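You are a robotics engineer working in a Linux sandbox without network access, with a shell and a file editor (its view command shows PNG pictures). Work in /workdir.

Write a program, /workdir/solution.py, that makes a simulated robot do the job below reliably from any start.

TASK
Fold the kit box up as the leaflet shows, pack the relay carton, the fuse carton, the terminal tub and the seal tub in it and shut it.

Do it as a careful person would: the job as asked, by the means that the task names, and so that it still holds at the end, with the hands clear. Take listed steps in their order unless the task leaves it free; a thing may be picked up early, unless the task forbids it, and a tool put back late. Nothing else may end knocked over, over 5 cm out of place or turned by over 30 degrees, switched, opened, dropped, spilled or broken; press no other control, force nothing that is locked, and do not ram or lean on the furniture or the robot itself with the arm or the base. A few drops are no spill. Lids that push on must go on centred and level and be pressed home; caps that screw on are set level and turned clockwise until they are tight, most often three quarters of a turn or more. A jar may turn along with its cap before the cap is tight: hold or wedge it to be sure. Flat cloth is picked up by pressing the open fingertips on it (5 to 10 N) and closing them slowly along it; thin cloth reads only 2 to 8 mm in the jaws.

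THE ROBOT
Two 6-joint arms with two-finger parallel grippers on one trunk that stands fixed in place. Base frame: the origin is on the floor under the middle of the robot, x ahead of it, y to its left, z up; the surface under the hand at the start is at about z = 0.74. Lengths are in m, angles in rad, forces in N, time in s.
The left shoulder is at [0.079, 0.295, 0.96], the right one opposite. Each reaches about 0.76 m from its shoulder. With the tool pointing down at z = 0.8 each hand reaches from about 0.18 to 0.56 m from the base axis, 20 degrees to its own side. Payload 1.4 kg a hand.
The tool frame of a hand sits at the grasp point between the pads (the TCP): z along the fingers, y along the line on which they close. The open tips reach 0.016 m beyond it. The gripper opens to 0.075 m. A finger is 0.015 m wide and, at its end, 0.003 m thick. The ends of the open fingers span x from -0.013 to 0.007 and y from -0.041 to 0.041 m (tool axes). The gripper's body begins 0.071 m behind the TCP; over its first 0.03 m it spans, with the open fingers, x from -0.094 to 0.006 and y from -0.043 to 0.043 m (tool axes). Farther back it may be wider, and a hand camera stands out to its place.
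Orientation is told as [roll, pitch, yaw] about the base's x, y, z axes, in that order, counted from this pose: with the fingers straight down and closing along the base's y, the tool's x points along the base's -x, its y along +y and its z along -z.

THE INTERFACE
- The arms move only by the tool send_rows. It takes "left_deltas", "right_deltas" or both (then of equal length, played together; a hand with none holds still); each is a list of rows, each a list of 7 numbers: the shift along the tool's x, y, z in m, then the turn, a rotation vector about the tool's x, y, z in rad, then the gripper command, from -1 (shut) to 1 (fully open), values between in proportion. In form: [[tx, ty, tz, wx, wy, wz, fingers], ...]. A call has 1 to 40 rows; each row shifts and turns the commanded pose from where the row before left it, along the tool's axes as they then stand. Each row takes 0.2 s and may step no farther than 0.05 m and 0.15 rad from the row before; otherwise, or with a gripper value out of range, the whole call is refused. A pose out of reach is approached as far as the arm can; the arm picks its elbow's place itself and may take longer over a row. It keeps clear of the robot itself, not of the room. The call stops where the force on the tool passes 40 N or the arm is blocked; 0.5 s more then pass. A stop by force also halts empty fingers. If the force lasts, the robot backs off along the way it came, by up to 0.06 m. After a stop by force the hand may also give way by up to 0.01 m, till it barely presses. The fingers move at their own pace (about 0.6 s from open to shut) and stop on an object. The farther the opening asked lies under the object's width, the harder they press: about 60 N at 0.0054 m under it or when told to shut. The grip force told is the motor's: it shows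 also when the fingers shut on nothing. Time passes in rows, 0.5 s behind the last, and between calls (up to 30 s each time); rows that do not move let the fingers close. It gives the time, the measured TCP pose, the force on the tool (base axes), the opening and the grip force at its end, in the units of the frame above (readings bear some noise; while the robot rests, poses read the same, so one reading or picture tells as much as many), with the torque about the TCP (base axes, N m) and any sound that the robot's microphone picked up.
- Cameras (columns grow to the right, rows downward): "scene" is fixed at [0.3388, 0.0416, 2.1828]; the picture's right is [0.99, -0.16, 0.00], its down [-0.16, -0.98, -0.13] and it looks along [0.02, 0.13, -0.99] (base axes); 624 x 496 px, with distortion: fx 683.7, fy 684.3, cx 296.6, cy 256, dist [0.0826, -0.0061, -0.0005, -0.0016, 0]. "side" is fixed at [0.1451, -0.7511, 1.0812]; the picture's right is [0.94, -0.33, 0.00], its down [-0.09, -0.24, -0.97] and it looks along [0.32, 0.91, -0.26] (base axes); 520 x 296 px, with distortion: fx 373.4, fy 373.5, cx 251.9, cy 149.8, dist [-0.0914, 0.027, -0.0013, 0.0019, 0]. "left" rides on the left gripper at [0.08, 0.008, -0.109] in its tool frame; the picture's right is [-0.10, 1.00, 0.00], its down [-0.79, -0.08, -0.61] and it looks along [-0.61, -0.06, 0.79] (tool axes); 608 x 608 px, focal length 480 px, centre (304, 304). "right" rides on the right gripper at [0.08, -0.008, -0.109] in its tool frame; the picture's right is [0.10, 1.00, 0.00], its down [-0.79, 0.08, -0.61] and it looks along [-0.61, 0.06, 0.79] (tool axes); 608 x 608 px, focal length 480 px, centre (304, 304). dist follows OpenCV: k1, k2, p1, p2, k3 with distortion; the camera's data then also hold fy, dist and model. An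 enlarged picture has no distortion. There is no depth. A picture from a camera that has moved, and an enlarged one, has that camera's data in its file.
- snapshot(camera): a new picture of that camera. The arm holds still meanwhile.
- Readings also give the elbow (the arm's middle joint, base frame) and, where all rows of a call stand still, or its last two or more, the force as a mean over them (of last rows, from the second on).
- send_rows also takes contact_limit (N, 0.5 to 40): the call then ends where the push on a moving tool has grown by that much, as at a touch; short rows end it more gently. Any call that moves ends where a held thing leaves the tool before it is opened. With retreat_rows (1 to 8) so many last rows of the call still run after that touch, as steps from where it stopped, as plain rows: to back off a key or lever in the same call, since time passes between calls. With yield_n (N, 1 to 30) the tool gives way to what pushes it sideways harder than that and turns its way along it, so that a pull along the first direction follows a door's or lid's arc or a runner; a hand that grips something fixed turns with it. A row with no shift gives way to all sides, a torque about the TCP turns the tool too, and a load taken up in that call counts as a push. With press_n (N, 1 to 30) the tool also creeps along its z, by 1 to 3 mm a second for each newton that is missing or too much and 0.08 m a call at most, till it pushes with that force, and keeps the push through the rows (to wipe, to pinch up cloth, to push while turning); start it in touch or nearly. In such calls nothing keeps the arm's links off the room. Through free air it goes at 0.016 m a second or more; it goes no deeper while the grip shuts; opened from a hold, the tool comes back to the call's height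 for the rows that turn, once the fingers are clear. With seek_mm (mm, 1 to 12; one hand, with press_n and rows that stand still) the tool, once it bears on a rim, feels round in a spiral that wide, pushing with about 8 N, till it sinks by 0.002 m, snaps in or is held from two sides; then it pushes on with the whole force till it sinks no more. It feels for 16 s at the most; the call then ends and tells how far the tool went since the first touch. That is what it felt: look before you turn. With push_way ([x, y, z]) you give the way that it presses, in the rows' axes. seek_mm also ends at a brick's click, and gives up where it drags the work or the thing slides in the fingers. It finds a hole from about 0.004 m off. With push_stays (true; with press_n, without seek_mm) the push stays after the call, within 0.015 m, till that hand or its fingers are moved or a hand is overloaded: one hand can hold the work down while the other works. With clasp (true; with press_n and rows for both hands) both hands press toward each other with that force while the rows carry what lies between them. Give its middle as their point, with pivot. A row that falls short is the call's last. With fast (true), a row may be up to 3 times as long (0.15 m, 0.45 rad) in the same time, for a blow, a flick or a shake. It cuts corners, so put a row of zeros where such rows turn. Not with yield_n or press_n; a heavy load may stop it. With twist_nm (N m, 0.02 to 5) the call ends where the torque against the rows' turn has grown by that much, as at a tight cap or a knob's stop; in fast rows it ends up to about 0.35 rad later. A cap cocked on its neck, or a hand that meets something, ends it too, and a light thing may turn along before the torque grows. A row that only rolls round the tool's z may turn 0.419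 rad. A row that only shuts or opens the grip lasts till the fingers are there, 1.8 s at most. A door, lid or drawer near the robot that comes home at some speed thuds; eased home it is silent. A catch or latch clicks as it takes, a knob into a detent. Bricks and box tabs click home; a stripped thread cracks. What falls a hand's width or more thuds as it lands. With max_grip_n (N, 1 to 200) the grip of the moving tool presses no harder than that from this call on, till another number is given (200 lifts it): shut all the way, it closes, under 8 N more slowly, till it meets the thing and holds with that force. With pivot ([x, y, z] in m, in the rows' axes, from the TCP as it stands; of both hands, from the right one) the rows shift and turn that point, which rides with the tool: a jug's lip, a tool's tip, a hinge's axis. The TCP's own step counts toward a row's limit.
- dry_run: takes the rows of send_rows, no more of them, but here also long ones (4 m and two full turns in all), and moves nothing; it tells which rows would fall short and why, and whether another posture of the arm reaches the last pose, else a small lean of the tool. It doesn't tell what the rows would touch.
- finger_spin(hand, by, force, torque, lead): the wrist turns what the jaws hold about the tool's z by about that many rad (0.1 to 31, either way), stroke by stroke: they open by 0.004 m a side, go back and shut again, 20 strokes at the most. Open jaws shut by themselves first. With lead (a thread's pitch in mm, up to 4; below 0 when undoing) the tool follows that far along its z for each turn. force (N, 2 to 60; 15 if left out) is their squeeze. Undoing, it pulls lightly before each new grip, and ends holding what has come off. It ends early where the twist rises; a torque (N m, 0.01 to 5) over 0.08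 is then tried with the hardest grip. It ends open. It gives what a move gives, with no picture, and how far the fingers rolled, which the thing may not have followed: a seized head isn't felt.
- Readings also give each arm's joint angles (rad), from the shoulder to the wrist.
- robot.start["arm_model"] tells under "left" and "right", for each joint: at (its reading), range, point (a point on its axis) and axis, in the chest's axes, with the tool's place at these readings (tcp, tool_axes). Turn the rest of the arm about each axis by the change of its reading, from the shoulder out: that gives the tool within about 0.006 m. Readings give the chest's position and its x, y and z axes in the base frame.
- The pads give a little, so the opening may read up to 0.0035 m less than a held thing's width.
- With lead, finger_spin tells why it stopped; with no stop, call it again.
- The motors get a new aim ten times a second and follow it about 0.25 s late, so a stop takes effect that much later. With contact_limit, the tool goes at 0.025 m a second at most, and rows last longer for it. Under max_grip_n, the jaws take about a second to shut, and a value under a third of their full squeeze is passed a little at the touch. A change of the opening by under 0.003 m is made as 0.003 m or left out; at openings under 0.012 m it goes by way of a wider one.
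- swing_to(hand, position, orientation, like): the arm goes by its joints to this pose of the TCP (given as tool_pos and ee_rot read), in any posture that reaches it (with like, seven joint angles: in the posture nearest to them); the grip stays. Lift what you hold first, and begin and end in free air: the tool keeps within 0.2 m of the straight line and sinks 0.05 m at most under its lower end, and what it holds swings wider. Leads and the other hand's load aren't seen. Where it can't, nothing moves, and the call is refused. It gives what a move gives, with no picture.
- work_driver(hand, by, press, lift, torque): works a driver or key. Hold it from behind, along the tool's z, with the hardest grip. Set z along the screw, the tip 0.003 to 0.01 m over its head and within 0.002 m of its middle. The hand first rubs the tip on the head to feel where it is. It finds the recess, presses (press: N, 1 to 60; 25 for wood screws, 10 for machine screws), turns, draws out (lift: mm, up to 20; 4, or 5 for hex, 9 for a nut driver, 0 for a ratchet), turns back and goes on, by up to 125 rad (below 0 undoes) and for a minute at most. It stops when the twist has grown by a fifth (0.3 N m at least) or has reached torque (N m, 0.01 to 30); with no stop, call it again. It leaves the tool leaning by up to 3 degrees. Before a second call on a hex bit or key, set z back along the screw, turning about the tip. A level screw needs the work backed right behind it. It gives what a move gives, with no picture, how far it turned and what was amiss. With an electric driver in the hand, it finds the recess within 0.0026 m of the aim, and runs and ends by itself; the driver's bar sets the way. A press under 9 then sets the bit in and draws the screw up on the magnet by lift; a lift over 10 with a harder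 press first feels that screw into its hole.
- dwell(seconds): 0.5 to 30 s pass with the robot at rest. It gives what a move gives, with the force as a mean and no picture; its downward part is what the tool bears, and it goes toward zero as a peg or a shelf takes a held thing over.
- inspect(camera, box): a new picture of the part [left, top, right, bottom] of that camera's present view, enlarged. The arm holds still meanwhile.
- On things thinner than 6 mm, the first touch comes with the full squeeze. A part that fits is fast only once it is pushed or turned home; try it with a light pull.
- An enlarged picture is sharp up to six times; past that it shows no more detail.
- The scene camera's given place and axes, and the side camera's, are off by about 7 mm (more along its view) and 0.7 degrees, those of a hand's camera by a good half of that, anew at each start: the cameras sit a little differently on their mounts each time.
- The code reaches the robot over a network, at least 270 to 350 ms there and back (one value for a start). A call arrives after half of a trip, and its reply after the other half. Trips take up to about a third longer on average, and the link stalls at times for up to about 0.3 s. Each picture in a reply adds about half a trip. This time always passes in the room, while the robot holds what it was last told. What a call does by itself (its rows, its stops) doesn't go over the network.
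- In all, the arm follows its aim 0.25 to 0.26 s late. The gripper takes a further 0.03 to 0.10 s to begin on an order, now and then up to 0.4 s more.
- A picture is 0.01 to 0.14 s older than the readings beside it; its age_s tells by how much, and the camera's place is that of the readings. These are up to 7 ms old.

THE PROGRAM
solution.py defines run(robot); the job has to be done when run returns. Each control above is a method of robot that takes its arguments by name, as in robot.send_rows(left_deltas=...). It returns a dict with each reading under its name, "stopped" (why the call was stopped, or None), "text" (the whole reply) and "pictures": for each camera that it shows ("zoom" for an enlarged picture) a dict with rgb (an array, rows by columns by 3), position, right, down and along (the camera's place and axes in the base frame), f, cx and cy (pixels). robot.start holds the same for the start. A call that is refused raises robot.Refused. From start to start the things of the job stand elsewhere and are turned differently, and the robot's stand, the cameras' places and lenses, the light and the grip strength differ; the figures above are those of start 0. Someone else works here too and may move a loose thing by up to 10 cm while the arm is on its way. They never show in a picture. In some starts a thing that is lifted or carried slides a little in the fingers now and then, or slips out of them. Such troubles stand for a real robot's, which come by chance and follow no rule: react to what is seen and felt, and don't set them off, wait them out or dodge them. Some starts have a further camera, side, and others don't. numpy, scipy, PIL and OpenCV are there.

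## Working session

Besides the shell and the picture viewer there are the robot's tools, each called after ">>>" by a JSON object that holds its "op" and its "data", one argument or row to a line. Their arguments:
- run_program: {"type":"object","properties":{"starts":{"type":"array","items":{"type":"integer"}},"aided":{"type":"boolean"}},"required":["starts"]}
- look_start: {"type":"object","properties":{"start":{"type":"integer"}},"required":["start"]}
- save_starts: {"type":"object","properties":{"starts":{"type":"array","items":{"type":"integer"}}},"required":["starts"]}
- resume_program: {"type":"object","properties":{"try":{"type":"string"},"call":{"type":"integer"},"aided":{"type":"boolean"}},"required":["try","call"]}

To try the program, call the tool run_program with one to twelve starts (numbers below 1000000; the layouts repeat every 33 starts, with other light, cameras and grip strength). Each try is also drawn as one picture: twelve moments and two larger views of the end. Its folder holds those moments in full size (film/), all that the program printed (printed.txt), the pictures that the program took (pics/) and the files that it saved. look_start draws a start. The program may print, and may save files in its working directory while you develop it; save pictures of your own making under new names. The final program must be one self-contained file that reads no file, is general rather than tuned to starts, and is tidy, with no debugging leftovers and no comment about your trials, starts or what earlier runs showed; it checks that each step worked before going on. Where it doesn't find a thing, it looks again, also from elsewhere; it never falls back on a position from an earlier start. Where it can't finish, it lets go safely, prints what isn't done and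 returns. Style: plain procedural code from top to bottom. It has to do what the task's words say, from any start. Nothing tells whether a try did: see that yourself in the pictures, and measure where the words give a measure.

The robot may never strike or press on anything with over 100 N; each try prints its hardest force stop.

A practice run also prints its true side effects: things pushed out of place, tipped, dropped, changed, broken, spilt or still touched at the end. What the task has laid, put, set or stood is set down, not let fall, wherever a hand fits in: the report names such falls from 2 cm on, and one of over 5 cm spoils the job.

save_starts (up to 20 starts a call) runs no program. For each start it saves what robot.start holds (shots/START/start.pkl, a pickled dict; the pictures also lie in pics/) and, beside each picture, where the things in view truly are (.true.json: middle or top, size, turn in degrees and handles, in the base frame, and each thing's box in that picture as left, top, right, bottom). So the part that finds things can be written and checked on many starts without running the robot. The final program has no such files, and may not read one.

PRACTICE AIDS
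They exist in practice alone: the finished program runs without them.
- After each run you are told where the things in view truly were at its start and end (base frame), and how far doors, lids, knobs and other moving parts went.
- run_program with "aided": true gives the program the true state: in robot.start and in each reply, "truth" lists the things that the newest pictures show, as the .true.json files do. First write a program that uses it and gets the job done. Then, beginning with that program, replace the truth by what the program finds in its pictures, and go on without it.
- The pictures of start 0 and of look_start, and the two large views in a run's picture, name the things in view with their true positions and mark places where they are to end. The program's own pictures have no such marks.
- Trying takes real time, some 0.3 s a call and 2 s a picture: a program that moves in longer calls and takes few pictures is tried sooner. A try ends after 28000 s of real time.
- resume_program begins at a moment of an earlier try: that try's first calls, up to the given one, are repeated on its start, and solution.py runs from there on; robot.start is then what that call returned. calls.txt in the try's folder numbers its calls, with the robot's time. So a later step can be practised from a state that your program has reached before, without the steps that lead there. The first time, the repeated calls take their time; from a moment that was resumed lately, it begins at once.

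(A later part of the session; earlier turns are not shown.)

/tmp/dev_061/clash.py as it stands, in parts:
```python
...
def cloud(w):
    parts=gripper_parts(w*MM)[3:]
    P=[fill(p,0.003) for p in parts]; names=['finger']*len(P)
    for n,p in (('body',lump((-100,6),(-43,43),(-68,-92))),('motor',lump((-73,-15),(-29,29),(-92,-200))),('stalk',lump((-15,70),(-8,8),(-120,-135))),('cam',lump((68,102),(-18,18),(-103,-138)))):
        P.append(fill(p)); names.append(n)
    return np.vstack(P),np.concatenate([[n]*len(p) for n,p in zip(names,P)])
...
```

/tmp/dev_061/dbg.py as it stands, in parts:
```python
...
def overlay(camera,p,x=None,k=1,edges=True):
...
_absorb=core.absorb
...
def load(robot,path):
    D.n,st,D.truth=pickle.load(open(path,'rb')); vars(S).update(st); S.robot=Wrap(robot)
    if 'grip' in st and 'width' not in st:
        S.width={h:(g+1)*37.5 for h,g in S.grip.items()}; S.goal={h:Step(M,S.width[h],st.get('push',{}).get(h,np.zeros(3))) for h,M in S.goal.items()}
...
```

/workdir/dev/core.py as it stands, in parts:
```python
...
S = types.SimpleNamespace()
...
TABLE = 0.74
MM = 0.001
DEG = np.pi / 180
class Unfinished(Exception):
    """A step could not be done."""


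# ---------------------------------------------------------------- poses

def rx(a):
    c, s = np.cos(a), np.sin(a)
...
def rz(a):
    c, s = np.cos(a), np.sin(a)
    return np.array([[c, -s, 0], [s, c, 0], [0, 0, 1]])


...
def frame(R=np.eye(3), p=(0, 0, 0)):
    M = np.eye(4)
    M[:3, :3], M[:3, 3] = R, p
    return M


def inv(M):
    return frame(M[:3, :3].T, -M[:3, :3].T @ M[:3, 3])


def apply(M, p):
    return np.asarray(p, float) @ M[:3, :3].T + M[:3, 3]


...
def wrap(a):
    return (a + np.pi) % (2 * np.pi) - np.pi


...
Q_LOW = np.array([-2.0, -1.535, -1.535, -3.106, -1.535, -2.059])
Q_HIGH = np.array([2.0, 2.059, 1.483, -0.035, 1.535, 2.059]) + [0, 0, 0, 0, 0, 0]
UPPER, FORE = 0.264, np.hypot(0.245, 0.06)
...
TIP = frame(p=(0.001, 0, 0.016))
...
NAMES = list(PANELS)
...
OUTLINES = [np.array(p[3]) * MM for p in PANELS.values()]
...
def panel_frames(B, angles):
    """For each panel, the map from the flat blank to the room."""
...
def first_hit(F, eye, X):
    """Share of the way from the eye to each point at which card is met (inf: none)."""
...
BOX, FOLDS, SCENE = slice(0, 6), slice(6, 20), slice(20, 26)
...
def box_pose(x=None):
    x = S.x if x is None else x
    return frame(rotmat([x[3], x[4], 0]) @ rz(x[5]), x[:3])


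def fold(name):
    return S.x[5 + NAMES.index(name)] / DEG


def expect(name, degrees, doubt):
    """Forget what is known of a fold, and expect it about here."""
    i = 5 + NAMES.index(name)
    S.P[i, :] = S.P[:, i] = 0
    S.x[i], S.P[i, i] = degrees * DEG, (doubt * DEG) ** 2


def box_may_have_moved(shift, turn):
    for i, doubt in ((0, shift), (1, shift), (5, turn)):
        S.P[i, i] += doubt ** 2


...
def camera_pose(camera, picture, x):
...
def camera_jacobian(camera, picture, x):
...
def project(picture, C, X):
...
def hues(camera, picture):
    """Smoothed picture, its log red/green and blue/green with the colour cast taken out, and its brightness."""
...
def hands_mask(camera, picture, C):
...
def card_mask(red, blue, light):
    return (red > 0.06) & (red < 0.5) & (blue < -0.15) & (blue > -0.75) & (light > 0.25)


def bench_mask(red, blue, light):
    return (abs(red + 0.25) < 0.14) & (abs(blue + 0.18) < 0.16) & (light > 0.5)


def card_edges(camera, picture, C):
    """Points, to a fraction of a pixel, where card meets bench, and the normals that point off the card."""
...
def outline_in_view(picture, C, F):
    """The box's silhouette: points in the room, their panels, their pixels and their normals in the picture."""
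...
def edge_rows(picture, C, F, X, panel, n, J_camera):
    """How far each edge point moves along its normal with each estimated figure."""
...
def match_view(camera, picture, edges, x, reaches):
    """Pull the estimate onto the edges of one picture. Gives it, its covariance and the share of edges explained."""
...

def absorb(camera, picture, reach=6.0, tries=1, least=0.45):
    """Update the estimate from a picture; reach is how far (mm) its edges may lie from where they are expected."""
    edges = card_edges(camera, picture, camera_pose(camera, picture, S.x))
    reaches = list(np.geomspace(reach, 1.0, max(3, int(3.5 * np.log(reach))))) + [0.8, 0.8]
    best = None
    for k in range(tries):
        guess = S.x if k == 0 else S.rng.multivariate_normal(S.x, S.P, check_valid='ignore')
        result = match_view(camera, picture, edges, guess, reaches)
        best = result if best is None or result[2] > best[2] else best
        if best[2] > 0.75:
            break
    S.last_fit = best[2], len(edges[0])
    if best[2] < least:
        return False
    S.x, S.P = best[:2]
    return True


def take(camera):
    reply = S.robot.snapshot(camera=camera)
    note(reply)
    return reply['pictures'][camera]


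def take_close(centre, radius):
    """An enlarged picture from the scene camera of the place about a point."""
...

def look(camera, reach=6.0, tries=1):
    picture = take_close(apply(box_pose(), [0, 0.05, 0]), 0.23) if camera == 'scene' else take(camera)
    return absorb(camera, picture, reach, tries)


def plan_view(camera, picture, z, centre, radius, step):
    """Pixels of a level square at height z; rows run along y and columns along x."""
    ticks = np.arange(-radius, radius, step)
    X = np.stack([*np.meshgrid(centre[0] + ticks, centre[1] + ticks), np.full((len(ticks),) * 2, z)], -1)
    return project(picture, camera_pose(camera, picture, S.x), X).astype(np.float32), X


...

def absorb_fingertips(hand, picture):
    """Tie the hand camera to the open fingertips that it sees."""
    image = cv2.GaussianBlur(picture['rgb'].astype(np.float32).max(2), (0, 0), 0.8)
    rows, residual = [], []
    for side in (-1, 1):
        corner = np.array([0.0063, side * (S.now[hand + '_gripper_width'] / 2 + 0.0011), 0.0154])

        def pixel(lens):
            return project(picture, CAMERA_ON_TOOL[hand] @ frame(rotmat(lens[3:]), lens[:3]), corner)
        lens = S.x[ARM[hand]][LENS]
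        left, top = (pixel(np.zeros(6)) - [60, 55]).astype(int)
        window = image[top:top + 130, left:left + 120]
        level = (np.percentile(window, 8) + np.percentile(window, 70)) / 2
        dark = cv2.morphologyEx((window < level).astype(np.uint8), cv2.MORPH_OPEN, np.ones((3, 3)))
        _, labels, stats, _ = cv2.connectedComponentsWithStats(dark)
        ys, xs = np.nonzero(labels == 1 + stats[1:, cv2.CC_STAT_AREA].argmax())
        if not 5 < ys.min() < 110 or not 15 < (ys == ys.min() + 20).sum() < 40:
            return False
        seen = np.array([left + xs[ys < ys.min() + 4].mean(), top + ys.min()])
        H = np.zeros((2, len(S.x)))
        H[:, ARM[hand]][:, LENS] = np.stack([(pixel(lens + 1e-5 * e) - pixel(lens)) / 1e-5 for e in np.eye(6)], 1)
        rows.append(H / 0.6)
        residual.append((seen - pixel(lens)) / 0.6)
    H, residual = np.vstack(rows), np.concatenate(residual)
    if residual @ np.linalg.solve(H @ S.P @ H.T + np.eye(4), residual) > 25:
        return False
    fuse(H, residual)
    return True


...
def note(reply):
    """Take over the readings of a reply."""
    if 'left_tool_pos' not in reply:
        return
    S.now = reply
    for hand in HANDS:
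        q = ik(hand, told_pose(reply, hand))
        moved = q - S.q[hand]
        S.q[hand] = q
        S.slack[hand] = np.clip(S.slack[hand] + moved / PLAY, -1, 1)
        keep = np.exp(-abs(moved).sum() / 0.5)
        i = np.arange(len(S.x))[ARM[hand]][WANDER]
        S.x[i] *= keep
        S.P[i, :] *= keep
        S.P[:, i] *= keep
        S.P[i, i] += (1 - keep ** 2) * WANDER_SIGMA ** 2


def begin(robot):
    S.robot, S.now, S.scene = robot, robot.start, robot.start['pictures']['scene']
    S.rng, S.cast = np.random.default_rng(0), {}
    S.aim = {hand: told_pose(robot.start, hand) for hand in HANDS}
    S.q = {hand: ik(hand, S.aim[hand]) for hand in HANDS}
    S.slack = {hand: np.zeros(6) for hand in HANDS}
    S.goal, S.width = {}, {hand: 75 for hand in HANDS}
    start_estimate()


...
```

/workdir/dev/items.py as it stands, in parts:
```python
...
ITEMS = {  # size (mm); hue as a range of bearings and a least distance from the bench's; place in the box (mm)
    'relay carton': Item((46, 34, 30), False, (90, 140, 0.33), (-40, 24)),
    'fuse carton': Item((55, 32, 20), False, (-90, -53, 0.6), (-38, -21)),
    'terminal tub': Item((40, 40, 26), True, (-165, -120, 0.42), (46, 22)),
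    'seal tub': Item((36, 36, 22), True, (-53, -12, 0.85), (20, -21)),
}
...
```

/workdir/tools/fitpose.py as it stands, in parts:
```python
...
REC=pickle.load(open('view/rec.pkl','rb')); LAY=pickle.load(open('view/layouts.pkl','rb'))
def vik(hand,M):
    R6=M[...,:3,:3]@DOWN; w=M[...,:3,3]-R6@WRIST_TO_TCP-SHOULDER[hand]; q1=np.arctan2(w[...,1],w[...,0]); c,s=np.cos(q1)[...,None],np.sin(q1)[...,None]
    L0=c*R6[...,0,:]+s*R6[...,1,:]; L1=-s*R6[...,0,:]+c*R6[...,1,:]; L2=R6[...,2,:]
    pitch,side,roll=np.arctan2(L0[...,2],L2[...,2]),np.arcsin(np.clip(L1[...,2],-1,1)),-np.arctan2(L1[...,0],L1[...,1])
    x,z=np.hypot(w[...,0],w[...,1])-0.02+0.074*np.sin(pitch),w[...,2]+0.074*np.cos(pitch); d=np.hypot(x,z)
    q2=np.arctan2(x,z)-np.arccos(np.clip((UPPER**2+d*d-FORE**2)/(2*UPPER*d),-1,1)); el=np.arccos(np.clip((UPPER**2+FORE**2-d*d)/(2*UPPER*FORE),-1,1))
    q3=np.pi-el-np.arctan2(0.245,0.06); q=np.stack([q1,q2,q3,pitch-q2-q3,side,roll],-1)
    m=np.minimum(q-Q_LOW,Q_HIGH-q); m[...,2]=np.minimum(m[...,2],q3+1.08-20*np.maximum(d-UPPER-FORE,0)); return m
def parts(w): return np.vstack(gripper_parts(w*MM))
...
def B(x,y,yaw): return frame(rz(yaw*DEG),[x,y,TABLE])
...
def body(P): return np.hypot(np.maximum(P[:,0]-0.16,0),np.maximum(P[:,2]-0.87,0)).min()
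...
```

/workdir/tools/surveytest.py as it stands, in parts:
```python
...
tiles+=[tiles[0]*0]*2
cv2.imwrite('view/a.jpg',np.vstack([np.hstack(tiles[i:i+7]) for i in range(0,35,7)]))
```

```bash
cd /workdir; cat > /tmp/a.py <<'E'
import sys; sys.path.insert(0,'/workdir/tools')
from fitpose import *
def mirror(r):
    n,h,M,w,f=r; m=np.diag([-1,1,1.]); return (n,'left' if h=='right' else 'right',frame(m@M[:3,:3]@np.diag([1,-1,1]),m@M[:3,3]),w,m@f)
REC['frontM']=[mirror(r) for r in REC['front']]
for ph in ('sides','front','frontM'):
  for pose in ((0.44,0,-90),(0.43,-0.13,-90),(0.43,-0.11,-100),(0.42,-0.16,-95),(0.40,-0.2,-110),(0.40,-0.12,-100)):
    out={}
    for n,h,M,w,f in REC[ph]:
        m=vik(h,B(*pose)@M@inv(TIP)); k=(n+h[0],); out[k]=min(out.get(k,(9,)),(m.min(),m.argmin()+1,*(M[:3,3]*1000).round()))
    bd=min((body(apply(B(*pose)@M@inv(TIP),parts(w))),n,*(M[:3,3]*1000).round()) for n,h,M,w,f in REC[ph])
    print(ph,pose,' '.join('%s %.2f j%d(%d %d %d)'%(k[0],*v) for k,v in out.items() if v[0]<0.3),'body %.3f %s %d %d %d'%bd)
E
python3 /tmp/a.py
```

```text
sides (0.44, 0, -90) turn_earl 0.27 j6(-111 -93 22) turn_earr 0.27 j6(111 -93 22) body 0.082 turn_ear -87 -100 22
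sides (0.43, -0.13, -90) hold_floorl 0.15 j3(-34 0 160) prise_sidel 0.29 j3(-111 0 64) push_sidel -0.66 j3(-41 0 21) turn_earl -0.44 j3(-59 83 80) turn_earr -0.17 j6(111 -93 22) body 0.072 turn_ear -87 -100 22
sides (0.43, -0.11, -100) hold_floorl -0.37 j3(-34 0 160) prise_sidel 0.04 j3(-111 0 64) push_sidel -0.67 j3(-41 0 21) turn_earl -0.72 j3(-59 83 80) turn_earr 0.21 j6(111 -93 22) body 0.061 turn_ear 96 -99 22
sides (0.42, -0.16, -95) hold_floorl -0.47 j3(-34 0 160) prise_sidel -0.31 j3(-111 0 64) push_sidel -1.06 j3(-41 0 21) turn_earl -0.88 j3(-59 83 80) turn_earr -0.15 j6(111 -93 22) body 0.056 turn_ear 96 -99 22
sides (0.4, -0.2, -110) hold_floorl -1.44 j3(-34 0 160) stand_byl -0.73 j3(-170 0 85) prise_sidel -1.24 j3(-111 0 64) push_sidel -1.76 j3(-41 0 21) turn_earl -1.82 j3(-59 83 80) turn_earr 0.13 j6(111 -93 22) body 0.026 turn_ear 96 -99 22
sides (0.4, -0.12, -100) hold_floorl 0.20 j3(-34 0 160) push_sidel -0.36 j3(-41 0 21) turn_earl -0.34 j3(-59 83 80) turn_earr 0.21 j6(111 -93 22) body 0.031 turn_ear 96 -99 22
front (0.44, 0, -90)  body 0.030 prise_front 13 -159 27
front (0.43, -0.13, -90) hold_floorl -0.00 j3(-33 14 85) prise_frontr 0.28 j3(13 -153 7) roll_frontr 0.20 j3(26 -155 3) body 0.020 prise_front 13 -159 27
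front (0.43, -0.11, -100) hold_floorl -0.54 j3(-33 14 85) body 0.010 prise_front 13 -159 27
front (0.42, -0.16, -95) hold_floorl -0.62 j3(-33 14 85) prise_frontr 0.23 j3(13 -153 7) roll_frontr 0.14 j3(26 -155 3) body 0.009 prise_front 13 -159 27
front (0.4, -0.2, -110) stand_byl -0.73 j3(-170 0 85) hold_floorl -1.65 j3(-33 14 85) prise_frontr 0.18 j3(130 -153 64) roll_frontr 0.19 j3(26 -155 3) body 0.000 prise_front 12 -156 9
front (0.4, -0.12, -100) hold_floorl 0.05 j3(-33 14 85) prise_frontr 0.26 j3(130 -153 64) body 0.000 prise_front 13 -159 27
frontM (0.44, 0, -90)  body 0.030 prise_front -13 -159 27
frontM (0.43, -0.13, -90)  body 0.020 prise_front -13 -159 27
frontM (0.43, -0.11, -100)  body 0.013 prise_front -13 -159 27
frontM (0.42, -0.16, -95) lock_frontl 0.24 j3(-20 -61 70) body 0.006 prise_front -13 -159 27
frontM (0.4, -0.2, -110) stand_byl -0.73 j3(-170 0 85) lock_frontl -0.44 j3(-20 -61 70) body 0.000 prise_front -13 -159 27
frontM (0.4, -0.12, -100)  body 0.000 prise_front -13 -159 27
```

```bash
cd /workdir; cat > /tmp/a.py <<'E'
import sys; sys.path.insert(0,'/workdir/tools')
from fitpose import *
import clash
tiles=[]
for ph in REC:
    im=np.full((480,640,3),255,np.uint8); px=lambda P:np.c_[320+P[:,0]*1000,300-P[:,1]*1000].astype(np.int32)
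    P=np.vstack([apply(M@inv(TIP),clash.cloud(round(w))[0]) for n,h,M,w,f in REC[ph]])
    for z,c in ((0.2,(230,230,230)),(0.1,(200,200,200)),(0.06,(120,220,120)),(0.045,(60,160,255)),(0.034,(0,0,255))):
        for u in np.unique(px(P[P[:,2]<z])//2*2,axis=0): cv2.circle(im,tuple(map(int,u)),2,c,-1)
    for o in OUTLINES: cv2.polylines(im,[px(o)],True,(0,0,0))
    for k in range(-300,301,50):
        cv2.putText(im,str(k),(310+k,475),0,.35,(0,0,0)); cv2.putText(im,str(k),(0,303-k),0,.35,(0,0,0))
    cv2.putText(im,ph,(40,20),0,.7,(0,0,0)); tiles.append(cv2.resize(im,None,fx=.8,fy=.8,interpolation=cv2.INTER_AREA))
tiles.append(tiles[0]*0)
cv2.imwrite('view/a.jpg',np.vstack([np.hstack(tiles[:3]),np.hstack(tiles[3:])]))
for s,L in LAY.items():
    T=L['things']; b=T.get('kit box'); print(s,b and (b['centre'][:2],b['yaw']),*['%s(%d %d)'%(n[0],*(np.array(T[n]['centre'][:2])*1000)) for n in ('relay carton','fuse carton','terminal tub','seal tub') if n in T])
E
python3 /tmp/a.py
```

```text
0 ([0.438, 0.017], -58.0) r(480 281) f(291 241) t(332 -215) s(605 -96)
1 ([0.365, -0.138], -94.0) r(379 165) f(418 97) t(453 -335) s(360 -313)
2 ([0.444, 0.012], -74.0) r(414 278) f(516 301) t(356 -194) s(526 -250)
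3 ([0.423, -0.036], -80.0) r(474 204) f(354 131) t(435 -233) s(307 -234)
4 ([0.365, -0.086], -95.0) r(383 110) f(391 245) t(304 -295) s(492 -377)
5 ([0.506, -0.106], -107.0) r(564 178) f(348 57) t(306 -270) s(373 -349)
6 ([0.479, -0.029], 4.0) r(337 228) f(478 318) t(305 -255) s(629 -216)
7 ([0.51, 0.034], 63.0) r(406 397) f(512 310) t(542 -211) s(362 -172)
8 ([0.429, -0.05], -77.0) r(413 197) f(369 124) t(423 -262) s(575 -207)
9 ([0.389, -0.026], 170.0) r(490 198) f(403 290) t(491 -348) s(296 -348)
10 ([0.446, -0.079], -85.0) r(315 139) f(383 135) t(546 -310) s(387 -278)
11 ([0.421, -0.098], -110.0) r(316 98) f(440 95) t(487 -398) s(307 -311)
12 ([0.395, -0.071], -67.0) r(469 170) f(388 239) t(587 -222) s(331 -324)
13 ([0.466, -0.166], 33.0) r(527 93) f(441 222) t(442 -395) s(375 -433)
14 ([0.354, -0.181], -135.0) r(291 42) f(310 263) t(287 -400) s(253 -337)
15 ([0.414, -0.096], -93.0) r(433 107) f(311 100) t(375 -299) s(272 -447)
16 ([0.447, -0.102], -82.0) r(556 115) f(442 126) t(388 -416) s(458 -302)
17 ([0.509, -0.171], -92.0) r(469 67) f(340 31) t(418 -348) s(516 -498)
18 ([0.511, -0.034], 72.0) r(543 194) f(495 266) t(584 -355) s(489 -255)
19 ([0.405, -0.037], -110.0) r(340 198) f(485 197) t(308 -235) s(402 -244)
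20 ([0.426, 0.176], -131.0) r(456 409) f(321 402) t(479 -131) s(584 -93)
21 ([0.379, -0.038], -118.0) r(502 129) f(385 182) t(269 -250) s(399 -343)
22 ([0.318, -0.168], -92.0) r(382 103) f(232 50) t(250 -416) s(489 -402)
23 ([0.423, 0.029], -113.0) r(249 201) f(412 371) t(438 -219) s(313 -192)
24 ([0.393, 0.037], -81.0) r(569 239) f(562 323) t(363 -221) s(435 -215)
25 ([0.471, 0.041], -94.0) r(504 287) f(420 232) t(626 -196) s(540 -163)
26 ([0.513, -0.129], 103.0) r(459 85) f(599 238) t(485 -427) s(498 -367)
27 ([0.465, -0.22], -90.0) r(461 196) f(349 18) t(410 -432) s(274 -354)
28 ([0.297, -0.1], -95.0) r(507 176) f(341 222) t(382 -380) s(431 -296)
29 ([0.449, 0.027], -107.0) r(457 205) f(367 242) t(333 -176) s(541 -216)
30 ([0.37, -0.126], -115.0) r(413 96) f(271 190) t(327 -334) s(354 -423)
31 ([0.449, -0.089], -93.0) r(554 172) f(398 132) t(496 -476) s(479 -356)
32 ([0.481, -0.219], -82.0) r(382 -25) f(535 153) t(316 -363) s(316 -473)
```

View /workdir/view/a.jpg

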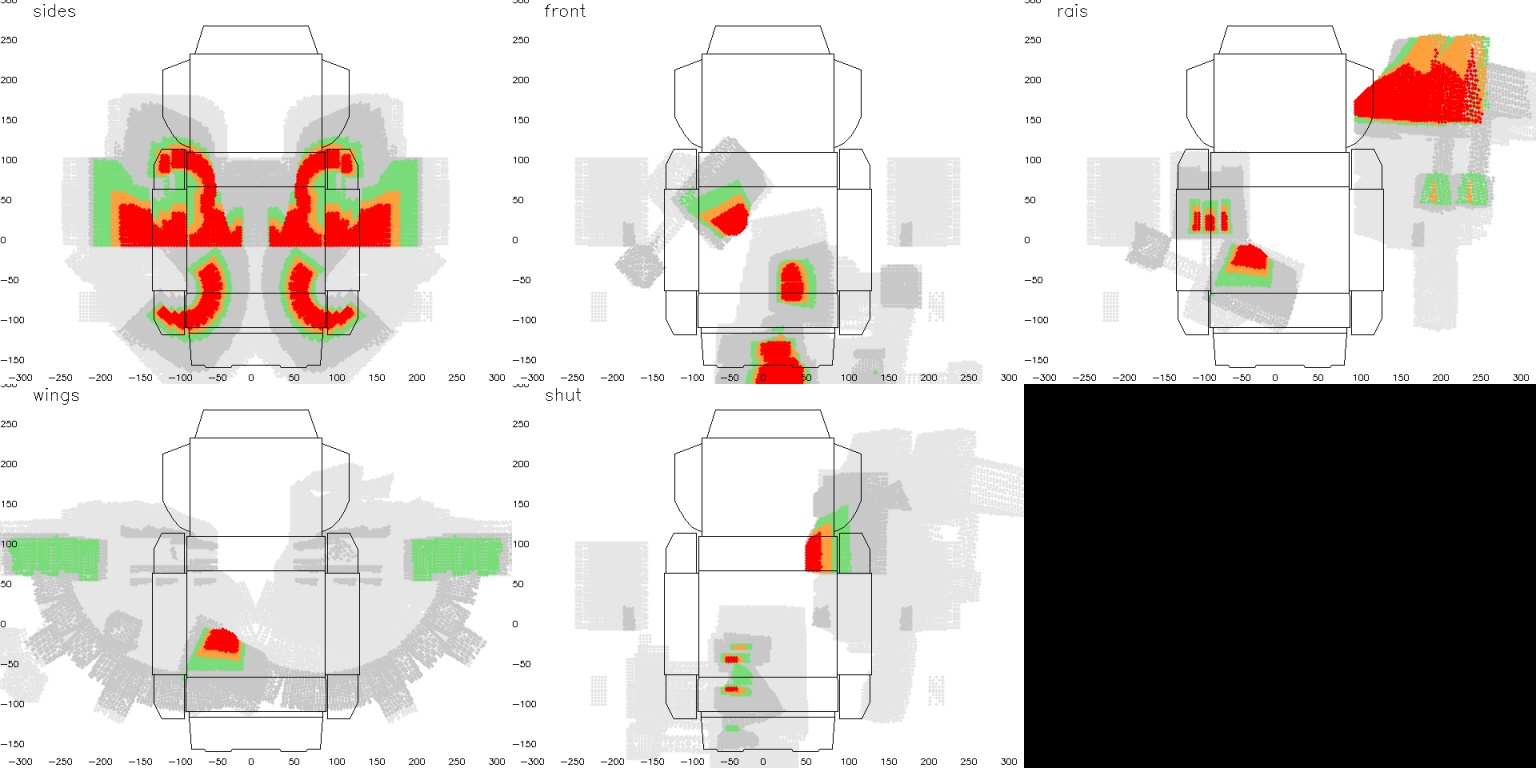

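```bash
cd /workdir; cp -r dev /tmp/dev_062pre; python3 - <<'E'
import re
c=open('dev/core.py').read()
# --- survey, evidence, search
a=c.index("def look(camera"); b=c.index("def absorb_fingertips")
new='''def plan_view(picture, centre, radius, step):
    """The scene picture's pixels for a square of the bench, and its points; rows run along y and columns along x."""
    ticks = np.arange(-radius, radius, step)
    X = np.stack([*np.meshgrid(centre[0] + ticks, centre[1] + ticks), np.full((len(ticks),) * 2, TABLE)], -1)
    return project(picture, camera_pose('scene', picture, S.x), X).astype(np.float32), X


def survey(picture):
    """Find the bare bench, its front edge and the foot of the leaflet's stand."""
    step = 0.003
    _, red, blue, light = hues('scene', picture)
    u, X = plan_view(picture, (0.45, 0), 0.6, step)

    def plan(mask):
        return (cv2.remap(mask.astype(np.float32), u, None, cv2.INTER_LINEAR) > 0.5).astype(np.uint8)
    bench = plan(bench_mask(red, blue, light))
    room = cv2.distanceTransform(cv2.medianBlur(bench, 3), cv2.DIST_L2, 5) * step
    S.spots = X[::7, ::7][room[::7, ::7] > 0.045]
    share = plan(bench_mask(red, blue, light) & (light > 0.65)).mean(0)
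    rise = np.convolve(np.minimum(share, 0.6 * share.max()), [1] * 13 + [-1] * 13, 'same') * (X[0, :, 0] < 0.45)
    S.edge = X[0, rise.argmax(), 0] - step / 2
    pale = plan((abs(red - 0.05) < 0.14) & (blue > -0.25) & (light > 1.0)) * ((X[..., 0] > 0.38) & (abs(X[..., 1]) < 0.45))
    pale = cv2.morphologyEx(cv2.morphologyEx(pale, cv2.MORPH_CLOSE, np.ones((3, 3))), cv2.MORPH_OPEN, np.ones((3, 3)))
    count, labels, stats, _ = cv2.connectedComponentsWithStats(pale)
    if count > 1 and stats[1:, cv2.CC_STAT_AREA].max() > 700:
        board = X[labels == 1 + stats[1:, cv2.CC_STAT_AREA].argmax()]
        turns = np.arange(-40, 41) * DEG
        depths = [board @ rz(turn)[:, 0] for turn in turns]
        R = rz(turns[np.argmax([(depth < depth.min() + 0.012).sum() for depth in depths])])
        behind, along = (board @ R)[:, :2].T
        S.stand = frame(R, R @ [behind.min(), along[behind < behind.min() + 0.035].min(), TABLE])


def stand_gaps(points):
    """How far points are from the leaflet's stand, whose board leans back from its foot."""
    behind, along, up = apply(inv(S.stand), points).T
    return np.hypot(np.maximum(-along, 0), np.maximum(0.45 * up - 0.89 * behind, 0))


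def evidence(camera, picture):
    """Lines of sight past the box: the eye, their ends, whether they show card or bench, and the area (mm2) of each."""
    C = camera_pose(camera, picture, S.x)
    _, red, blue, light = hues(camera, picture)
    pixel = picture['f'] * MM / np.linalg.norm(S.x[:3] - C[:3, 3])
    stride, free = int(3 * pixel) + 1, ~hands_mask(camera, picture, C)
    card, bench = (cv2.erode((mask & free).astype(np.uint8), np.ones((int(5 * pixel) | 1,) * 2))[::stride, ::stride] > 0
                   for mask in (card_mask(red - 0.06, blue + 0.1, light), bench_mask(red, blue, light)))
    v, u = np.nonzero(card | bench)
    rays = np.c_[(np.c_[u, v] * stride + 0.5 - [picture['cx'], picture['cy']]) / picture['f'], np.ones(len(u))] @ C[:3, :3].T
    ends = C[:3, 3] + rays * (TABLE - C[2, 3]) / np.minimum(rays[:, 2:], -0.01)
    near = (np.linalg.norm(ends - S.x[:3], axis=1) < 0.45) & (stand_gaps(ends) > 0.01) & (ends[:, 0] > S.edge - 0.1)
    return C[:3, 3], ends[near], card[v, u][near], (stride / pixel) ** 2


def contradiction(x, eye, ends, card, area):
    """The area (mm2) that shows card where an estimate has bench, or bench where it has card."""
    return area * (np.isfinite(first_hit(panel_frames(box_pose(x), x[FOLDS]), eye, ends)) != card).sum()


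def guess_folds(names, sights):
    """Try each of these folds at all angles, and expect it where the picture contradicts it least."""
    for name in names * min(len(names), 2):
        costs = {}
        for degrees in (fold(name), *range(0, 121, 8)):
            x = S.x.copy()
            x[5 + NAMES.index(name)] = degrees * DEG
            costs[degrees] = contradiction(x, *sights) + 2 * abs(degrees - fold(name))
        expect(name, min(costs, key=costs.get), 6)


def look(camera, doubtful=(), reach=6.0, tries=1):
    """Update the estimate from a new picture, if that can be made to agree with it. Gives whether it can."""
    picture = take_close(apply(box_pose(), [0, 0.05, 0]), 0.24) if camera == 'scene' else take(camera)
    x, P = S.x.copy(), S.P.copy()
    for again in (False, True):
        if again:
            guess_folds(doubtful, evidence(camera, picture))
            S.P[FOLDS, FOLDS] += np.diag(np.where(abs(S.x[FOLDS]) > 5 * DEG, 3 * DEG, 0) ** 2)
            box_may_have_moved(0.004, 0.03)
        if absorb(camera, picture, reach * (1 + again), tries + 3 * again):
            if contradiction(S.x, *evidence(camera, picture)) < 350:
                return True
        S.x, S.P = x.copy(), P.copy()
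    return False


def search_box(turn):
    """Search the whole bench for the box as it is folded, turned by up to so many degrees from where it was."""
    step, half, picture = 0.003, 95, take('scene')
    _, red, blue, light = hues('scene', picture)
    vote = card_mask(red, blue, light) * 1.0 - ((red < -0.12) & (light > 0.4))
    u, X = plan_view(picture, (0.42, 0), 0.66, step)
    votes = cv2.remap(vote.astype(np.float32), u, None, cv2.INTER_LINEAR)
    votes[stand_gaps(X.reshape(-1, 3)).reshape(votes.shape) == 0] = 0
    eye, best = np.array(picture['position']), (-np.inf,)
    for yaw in S.x[5] + np.arange(-turn, turn, 3) * DEG:
        shape = np.zeros((2 * half + 1,) * 2, np.float32)
        for F, outline in zip(panel_frames(frame(rz(yaw), S.x[:3]), S.x[FOLDS]), OUTLINES):
            points = apply(F, np.c_[outline, np.zeros(len(outline))]) - eye
            shadow = eye + points * (TABLE - eye[2]) / points[:, 2:] - S.x[:3]
            cv2.fillPoly(shape, [(shadow[:, :2] / step + half).round().astype(np.int32)], 1)
        shape = 2 * shape - cv2.dilate(shape, np.ones((11, 11)))
        _, score, _, where = cv2.minMaxLoc(cv2.matchTemplate(votes, shape / abs(shape).sum(), cv2.TM_CCORR))
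        best = max(best, (score, *X[where[1] + half, where[0] + half, :2], wrap(yaw)))
    for i, value, doubt in zip((0, 1, 5), best[1:], (0.02, 0.02, 0.1)):
        S.P[i, :] = S.P[:, i] = 0
        S.x[i], S.P[i, i] = value, doubt ** 2


'''
c=c[:a]+new+c[b:]
c=c.replace('''    """A step could not be done."""
''','''    """A step could not be done."""


class Lost(Exception):
    """The box is not where, or not as, it was expected."""
''')
c=c.replace("    S.now = reply\n","    S.now = reply\n    S.heard += reply.get('heard') or ''\n")
c=c.replace("    S.rng, S.cast = np.random.default_rng(0), {}\n","    S.rng, S.cast, S.heard = np.random.default_rng(0), {}, ''\n    S.items, S.stand, S.edge = {}, frame(p=(9, 0, TABLE)), 0\n")
c=c.replace("    S.last_fit = best[2], len(edges[0])\n","    S.last_fit = best[2], len(edges[0])  #dev\n")
c=c.replace("2.059]) + [0, 0, 0, 0, 0, 0]","2.059])")
open('dev/core.py','w').write(c)
E
rm dev/survey.py
cat > tools/evtest.py <<'E'
import sys,glob,pickle,time; sys.path.insert(0,'/workdir/dev')
from core import *
LAY=pickle.load(open('/workdir/view/layouts.pkl','rb'))
for f in sorted(sum([glob.glob('/workdir/runs/%s*/ov/*.pkl'%r) for r in sys.argv[1:]],[])):
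    cam,p,a,kw,st,seen=pickle.load(open(f,'rb')); vars(S).update(st); s=int(f.split('start')[1].split('/')[0])%33
    if 'dist' in p: continue
    S.stand,S.edge=LAY[s]['stand'],LAY[s]['edge']
    t=time.time(); c0=contradiction(S.x,*evidence(cam,p)); t=time.time()-t; ok=absorb(cam,p,*a,**kw); e=evidence(cam,p); c1=contradiction(S.x,*e)
    x=S.x.copy(); x[0]+=0.02; c2=contradiction(x,*e); x=S.x.copy(); x[1]+=0.02; c3=contradiction(x,*e)
    print(f[14:17],f[-7:-4],cam[0],ok,'%.2f'%S.last_fit[0],'before %.0f after %.0f shifted %.0f %.0f n %d %.2fs'%(c0,c1,c2,c3,len(e[1]),t))
E
python3 tools/evtest.py 034 036 037 038 041 056 059 061 046_start10
```

```text
034 027 l True 0.85 before 0 after 0 shifted 577 1303 n 3487 0.02s
034 030 r True 0.90 before 0 after 0 shifted 674 4995 n 4446 0.03s
034 044 r True 0.86 before 0 after 0 shifted 730 3514 n 3256 0.02s
034 047 l True 0.89 before 0 after 0 shifted 894 3823 n 4413 0.03s
034 059 l True 0.74 before 20 after 49 shifted 247 1087 n 3266 0.02s
034 064 l True 0.68 before 0 after 0 shifted 643 2415 n 3491 0.03s
034 073 l True 0.83 before 19 after 0 shifted 532 4229 n 3295 0.02s
034 076 r True 0.75 before 102 after 61 shifted 40 1880 n 3372 0.03s
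034 081 r True 0.73 before 93 after 34 shifted 540 3434 n 3812 0.02s
036 099 r True 0.65 before 92 after 0 shifted 4689 5706 n 2744 0.02s
037 099 r True 0.57 before 105 after 0 shifted 5269 4845 n 2795 0.02s
041 149 s True 0.91 before 0 after 0 shifted 7133 9430 n 14140 0.04s
041 151 l True 0.92 before 0 after 0 shifted 162 3066 n 3234 0.02s
041 167 s True 0.75 before 547 after 0 shifted 6507 7027 n 12143 0.04s
041 170 r True 0.83 before 120 after 0 shifted 3317 772 n 1349 0.02s
041 181 r True 0.77 before 1062 after 0 shifted 2368 116 n 1747 0.02s
046 003 s True 0.94 before 40 after 27 shifted 8851 13848 n 17595 0.06s
046 005 l True 0.86 before 17243 after 0 shifted 1556 3574 n 4952 0.03s
046 007 l False 0.11 before 14114 after 14114 shifted 14137 16960 n 5824 0.03s
046 009 l False 0.10 before 15956 after 15956 shifted 15210 20043 n 4186 0.03s
046 011 l True 0.84 before 6634 after 0 shifted 556 4497 n 5738 0.03s
046 013 l True 0.80 before 3549 after 0 shifted 823 2655 n 3238 0.03s
046 016 r True 0.77 before 5862 after 11 shifted 1642 4344 n 5414 0.03s
046 018 r True 0.85 before 0 after 0 shifted 1722 9332 n 6430 0.04s
046 020 r True 0.92 before 0 after 0 shifted 687 5477 n 4517 0.03s
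046 022 r True 0.89 before 0 after 0 shifted 604 4550 n 6097 0.03s
046 024 r True 0.86 before 0 after 0 shifted 807 2757 n 3312 0.02s
046 027 l True 0.46 before 2030 after 374 shifted 838 1731 n 3551 0.02s
046 030 r True 0.82 before 0 after 0 shifted 527 5128 n 4634 0.03s
046 050 s True 0.79 before 133 after 146 shifted 7987 13250 n 13196 0.05s
056 170 r True 0.76 before 0 after 0 shifted 5584 856 n 2601 0.02s
059 225 s False 0.40 before 564 after 564 shifted 8044 9347 n 16272 0.06s
059 239 l True 0.76 before 197 after 28 shifted 1839 246 n 3677 0.02s
059 255 l True 0.82 before 480 after 9 shifted 3624 1156 n 2891 0.02s
059 272 r True 0.87 before 54 after 11 shifted 3078 5940 n 3589 0.02s
059 291 r True 0.74 before 56 after 19 shifted 3126 4003 n 3008 0.02s
```

```bash
cd /workdir; python3 - <<'E'
c=open('dev/core.py').read()
a=c.index("def absorb(camera"); b=c.index("def take(camera")
c=c[:a]+'''def absorb(camera, picture, wary=1):
    """Update the estimate from a picture's edges; the less sure it is, the farther and the more often they are sought."""
    C, F = camera_pose(camera, picture, S.x), panel_frames(box_pose(), S.x[FOLDS])
    edges = card_edges(camera, picture, C)
    X, panel, _, n = outline_in_view(picture, C, F)
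    if len(X) < 20 or len(edges[0]) < 40:
        return False
    H = edge_rows(picture, C, F, X, panel, n, camera_jacobian(camera, picture, S.x))
    doubts = np.sqrt(((H @ S.P) * H).sum(1)) * ((X - C[:3, 3]) @ C[:3, 2]) / picture['f'] / MM
    reach = np.clip(2.5 * np.percentile(doubts, 70), 5, 20) * wary
    reaches = list(np.geomspace(reach, 1.0, int(3.5 * np.log(reach)))) + [0.8, 0.8]
    best = match_view(camera, picture, edges, S.x, reaches)
    for _ in range(int(reach / 3)):
        if best[2] < 0.72:
            guess = S.rng.multivariate_normal(S.x, S.P, check_valid='ignore')
            best = max(best, match_view(camera, picture, edges, guess, reaches), key=lambda match: match[2])
    S.last_fit = best[2], len(edges[0]), reach  #dev
    if best[2] > 0.4:
        S.x, S.P = best[:2]
    return best[2] > 0.4


'''+c[b:]
a=c.index("def look(camera"); b=c.index("def search_box")
c=c[:a]+'''def look(camera, *doubtful):
    """Update the estimate from a new picture, if it can be made to agree with that. Gives whether it can."""
    picture = take_close(apply(box_pose(), [0, 0.05, 0]), 0.24) if camera == 'scene' else take(camera)
    x, P = S.x.copy(), S.P.copy()
    for wary in (1, 2):
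        if absorb(camera, picture, wary) and contradiction(S.x, *evidence(camera, picture)) < 150 * wary:
            return True
        S.x, S.P = x.copy(), P.copy()
        if wary == 1:
            guess_folds(doubtful, evidence(camera, picture))
            S.P[FOLDS, FOLDS] += np.diag(np.where(abs(S.x[FOLDS]) > 5 * DEG, 3 * DEG, 0) ** 2)
            box_may_have_moved(0.005, 0.04)
    return False


'''+c[b:]
open('dev/core.py','w').write(c)
E
cat > tools/evtest.py <<'E'
import sys,glob,pickle,time; sys.path.insert(0,'/workdir/dev')
import core
from core import *
LAY=pickle.load(open('/workdir/view/layouts.pkl','rb'))
for f in sorted(sum([glob.glob('/workdir/runs/%s*/ov/*.pkl'%r) for r in sys.argv[1:]],[])):
    cam,p,a,kw,st,seen=pickle.load(open(f,'rb')); vars(S).update(st); s=int(f.split('start')[1].split('/')[0])%33
    if 'dist' in p: continue
    S.stand,S.edge=LAY[s]['stand'],LAY[s]['edge']; core.take=core.take_close=lambda *a:p
    t=time.time(); ok=look(cam); t=time.time()-t; c1=contradiction(S.x,*evidence(cam,p))
    print(f[14:17],f[-7:-4],cam[0],ok,'%.2f n%d r%.0f'%S.last_fit,'c %.0f %.1fs'%(c1,t),end=' | ')
E
python3 tools/evtest.py 034 036 041 056 059 046_start10 046_start3
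```

```text
034 027 l True 0.85 n427 r6 c 0 0.2s | 034 030 r True 0.90 n358 r7 c 0 0.1s | 034 044 r True 0.86 n570 r5 c 0 0.1s | 034 047 l True 0.89 n345 r6 c 0 0.1s | 034 059 l True 0.74 n209 r6 c 49 0.1s | 034 064 l True 0.68 n275 r7 c 0 0.3s | 034 073 l True 0.83 n394 r5 c 0 0.1s | 034 076 r True 0.75 n211 r6 c 61 0.1s | 034 081 r True 0.73 n222 r7 c 34 0.1s | 036 099 r True 0.65 n490 r6 c 0 0.2s | 041 149 s True 0.91 n536 r9 c 0 0.2s | 041 151 l True 0.92 n256 r6 c 0 0.1s | 041 167 s True 0.75 n426 r14 c 0 0.2s | 041 170 r True 0.83 n195 r5 c 0 0.1s | 041 181 r True 0.77 n146 r20 c 0 0.2s | 046 003 s True 0.94 n679 r5 c 27 0.2s | 046 005 l True 0.86 n435 r20 c 0 0.3s | 046 007 l True 0.89 n510 r35 c 0 0.7s | 046 009 l False 0.16 n385 r35 c 15956 2.1s | 046 011 l True 0.84 n376 r10 c 0 0.2s | 046 013 l True 0.80 n404 r7 c 0 0.2s | 046 016 r True 0.77 n514 r20 c 11 0.2s | 046 018 r True 0.85 n393 r7 c 0 0.2s | 046 020 r True 0.92 n445 r9 c 0 0.2s | 046 022 r True 0.89 n451 r6 c 0 0.2s | 046 024 r True 0.86 n454 r6 c 0 0.1s | 046 027 l True 0.78 n409 r7 c 0 0.2s | 046 030 r True 0.82 n416 r6 c 0 0.1s | 046 050 s True 0.79 n692 r5 c 146 0.2s | 046 003 s True 0.92 n638 r31 c 166 0.5s | 046 005 l True 0.85 n438 r20 c 0 0.2s | 046 007 l True 0.88 n367 r8 c 0 0.2s | 046 009 l True 0.92 n445 r8 c 0 0.2s | 046 011 l True 0.85 n404 r7 c 0 0.2s | 046 013 l True 0.86 n456 r7 c 0 0.1s | 046 016 r True 0.85 n454 r20 c 0 0.2s | 046 018 r True 0.88 n354 r8 c 12 0.2s | 046 020 r True 0.91 n384 r8 c 0 0.2s | 046 022 r True 0.91 n357 r6 c 0 0.2s | 046 024 r True 0.85 n412 r6 c 0 0.2s | 046 027 l True 0.86 n431 r6 c 0 0.2s | 046 030 r True 0.93 n375 r6 c 0 0.2s | 046 050 s True 0.84 n571 r34 c 221 0.6s | 056 170 r True 0.76 n194 r5 c 0 0.1s | 059 225 s True 0.40 n489 r11 c 13 0.7s | 059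 239 l True 0.76 n149 r5 c 28 0.2s | 059 255 l True 0.82 n259 r5 c 9 0.1s | 059 272 r True 0.87 n396 r5 c 11 0.2s | 059 291 r True 0.74 n342 r5 c 19 0.1s | 
```

```bash
cd /workdir; cat > tools/evshow.py <<'E'
import sys,glob,pickle,time; sys.path.insert(0,'/workdir/dev')
import core
from core import *
import dbg
LAY=pickle.load(open('/workdir/view/layouts.pkl','rb')); tiles=[]
for f in sys.argv[1:]:
    f=glob.glob('/workdir/runs/%s*/ov/%s.pkl'%tuple(f.split(':')))[0]
    cam,p,a,kw,st,seen=pickle.load(open(f,'rb')); vars(S).update(st); s=int(f.split('start')[1].split('/')[0])%33
    if 'edge' not in st: S.stand,S.edge=LAY[s]['stand'],LAY[s]['edge']
    ok=dbg._absorb(cam,p) or dbg._absorb(cam,p,2); im=dbg.overlay(cam,p); eye,ends,card,area=evidence(cam,p); bad=np.isfinite(first_hit(panel_frames(box_pose(),S.x[FOLDS]),eye,ends))!=card
    for u,c in zip(project(p,camera_pose(cam,p,S.x),ends[bad]),card[bad]): cv2.circle(im,tuple(map(int,u)),2,(0,0,255) if c else (255,0,0),-1)
    cv2.putText(im,'%s %s %.2f c%.0f'%(f[14:17]+f[-8:-4],ok,S.last_fit[0],area*bad.sum()),(3,18),0,.6,(255,255,255),2)
    k=500/max(im.shape); t=np.zeros((500,500,3),np.uint8); im=cv2.resize(im,None,fx=k,fy=k,interpolation=cv2.INTER_AREA); t[:im.shape[0],:im.shape[1]]=im[:500,:500]; tiles.append(t)
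while len(tiles)>3 and len(tiles)%3: tiles.append(tiles[0]*0)
cv2.imwrite('/workdir/view/a.jpg',np.vstack([np.hstack(tiles[i:i+3]) for i in range(0,len(tiles),3)]))
E
python3 tools/evshow.py 046_start3:050 046_start10:050 046_start10:009
```

```text
(no output)
```

View /workdir/view/a.jpg

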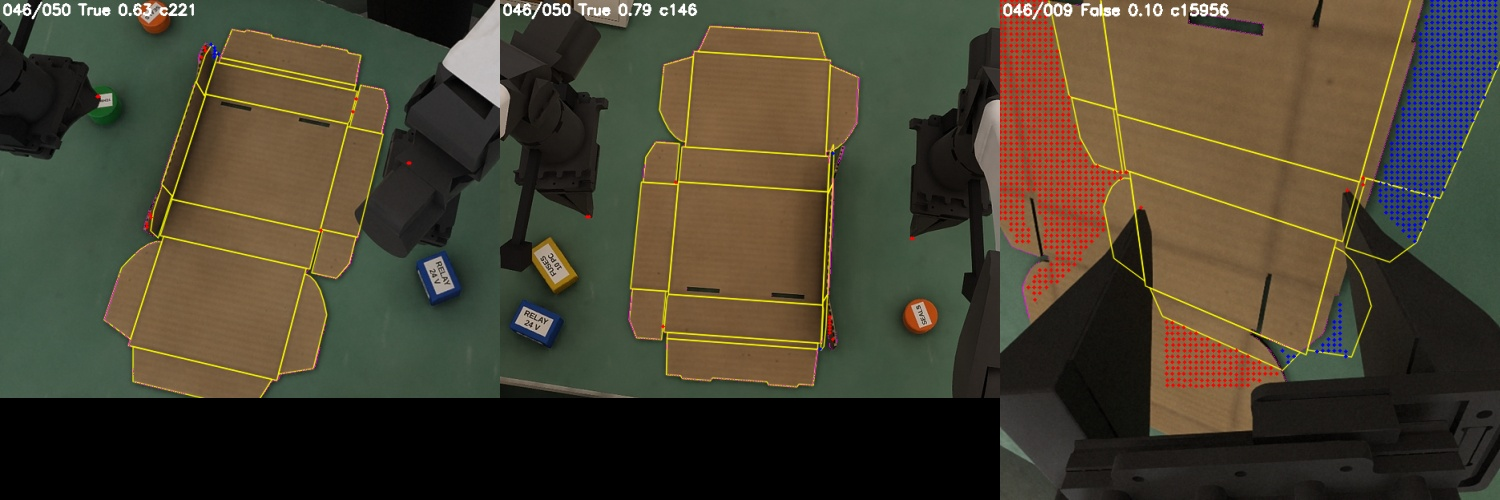

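```bash
cd /workdir; head -32 runs/046_start10/log.txt | cut -c1-220
```

```text
[1] calibrate L[-102.1  398.9  189.5] e[-2.1 -1.1 -0.5] F[-3 -2 -1] w75 R[ -99.4 -399.3  188.3] e[ 0.6  0.7 -1.7] F[-2  1  1] w75 |  (446 -79 741 y-85 t0)
[2] search 0.9401782751083374
[2] look scene True fit 0.71 n 376 0.1s jump box [446.9 -87.7] -85.5 (446 -79 741 y-85 t0) 
[3] look scene True fit 0.91 n 722 0.1s jump box [447.8 -84.7] -85.5 (446 -79 741 y-85 t0) 
[3] margin 0.24
[4] calibrate L[-62.5  26.  120.3] e[-2.5 -4.  -9.7] F[5 7 0] w75 |  (446 -79 741 y-85 t0)
[5] tips True [ 1.9  0.6 -2.3 -0.2  1.3 -0.9]
[5] look left True fit 0.88 n 500 0.2s jump [28.9 14.5 30. ] box [448.3 -84. ] -85.5 (446 -79 741 y-85 t0) 
[5] margin -0.16
[6] calibrate L[-65.8   4.4 101.3] e[-5.8 -5.6 -8.7] F[0 0 0] w75 |  (446 -79 741 y-85 t0)
[7] tips False [ 1.9  0.5 -2.4 -1.   1.6 -0.8]
[7] look left False fit 0.11 n 529 0.9s jump [0. 0. 0.] box [448.3 -84. ] -85.5 (446 -79 741 y-85 t0) 
[7] margin 0.40
[8] calibrate L[-58.5  42.6  96.6] e[1.5 2.6 6.6] F[-3 -6  0] w75 |  (446 -79 741 y-85 t0)
[9] look left False fit 0.10 n 417 0.9s jump [0. 0. 0.] box [448.3 -84. ] -85.5 (446 -79 741 y-85 t0) 
[9] margin 0.83
[10] calibrate L[-102.1   18.6   48.5] e[-2.1 -1.4 -1.5] F[ 2  5 -2] w75 |  (446 -79 741 y-85 t0)
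[11] look left True fit 0.85 n 390 0.2s jump [-11.  -15.4 -15.3] box [448.2 -81.1] -84.8 (446 -79 741 y-85 t0) 
[11] margin -0.81
[12] calibrate L[-56.2  41.   45.4] e[-16.2 -19.  -14.6] F[ 4  3 -2] w75 |  (446 -79 741 y-85 t0)
[13] look left True fit 0.80 n 464 0.1s jump [ 8.2 10.4 15.1] box [446.4 -77.9] -84.1 (446 -79 741 y-85 t0) 
[14] calibrate L[-489.2 -107.6  187.6] e[  1.1 -10.9  -2.4] F[ 0 -1 -2] w75 |  (446 -79 741 y-85 t0)
[14] margin 0.49
[15] calibrate R[ 59.3  28.2 131.2] e[-0.7 -1.8  1.2] F[ 1 -5 -1] w75 |  (446 -79 741 y-85 t0)
[16] tips True [ 2.5 -5.3  0.6  3.   1.4  0.8]
[16] look right True fit 0.75 n 617 1.1s jump [-5.8  7.2  8.8] box [446.9 -77.8] -84.1 (446 -79 741 y-85 t0) 
[16] margin 0.58
[17] calibrate R[ 60.8   8.7 108. ] e[ 0.8 -1.3 -2. ] F[-1  4  0] w75 |  (446 -79 741 y-85 t0)
[18] tips True [ 2.5 -5.3  0.5  2.4  1.5  0.8]
[18] look right True fit 0.82 n 512 0.2s jump [ 1.9  0.2 -0.1] box [446.9 -78.2] -84.3 (446 -79 741 y-85 t0) 
[18] margin 0.31
[19] calibrate R[59.6 38.6 89. ] e[-0.4 -1.4 -1. ] F[0 9 0] w75 |  (446 -79 741 y-85 t0)
```

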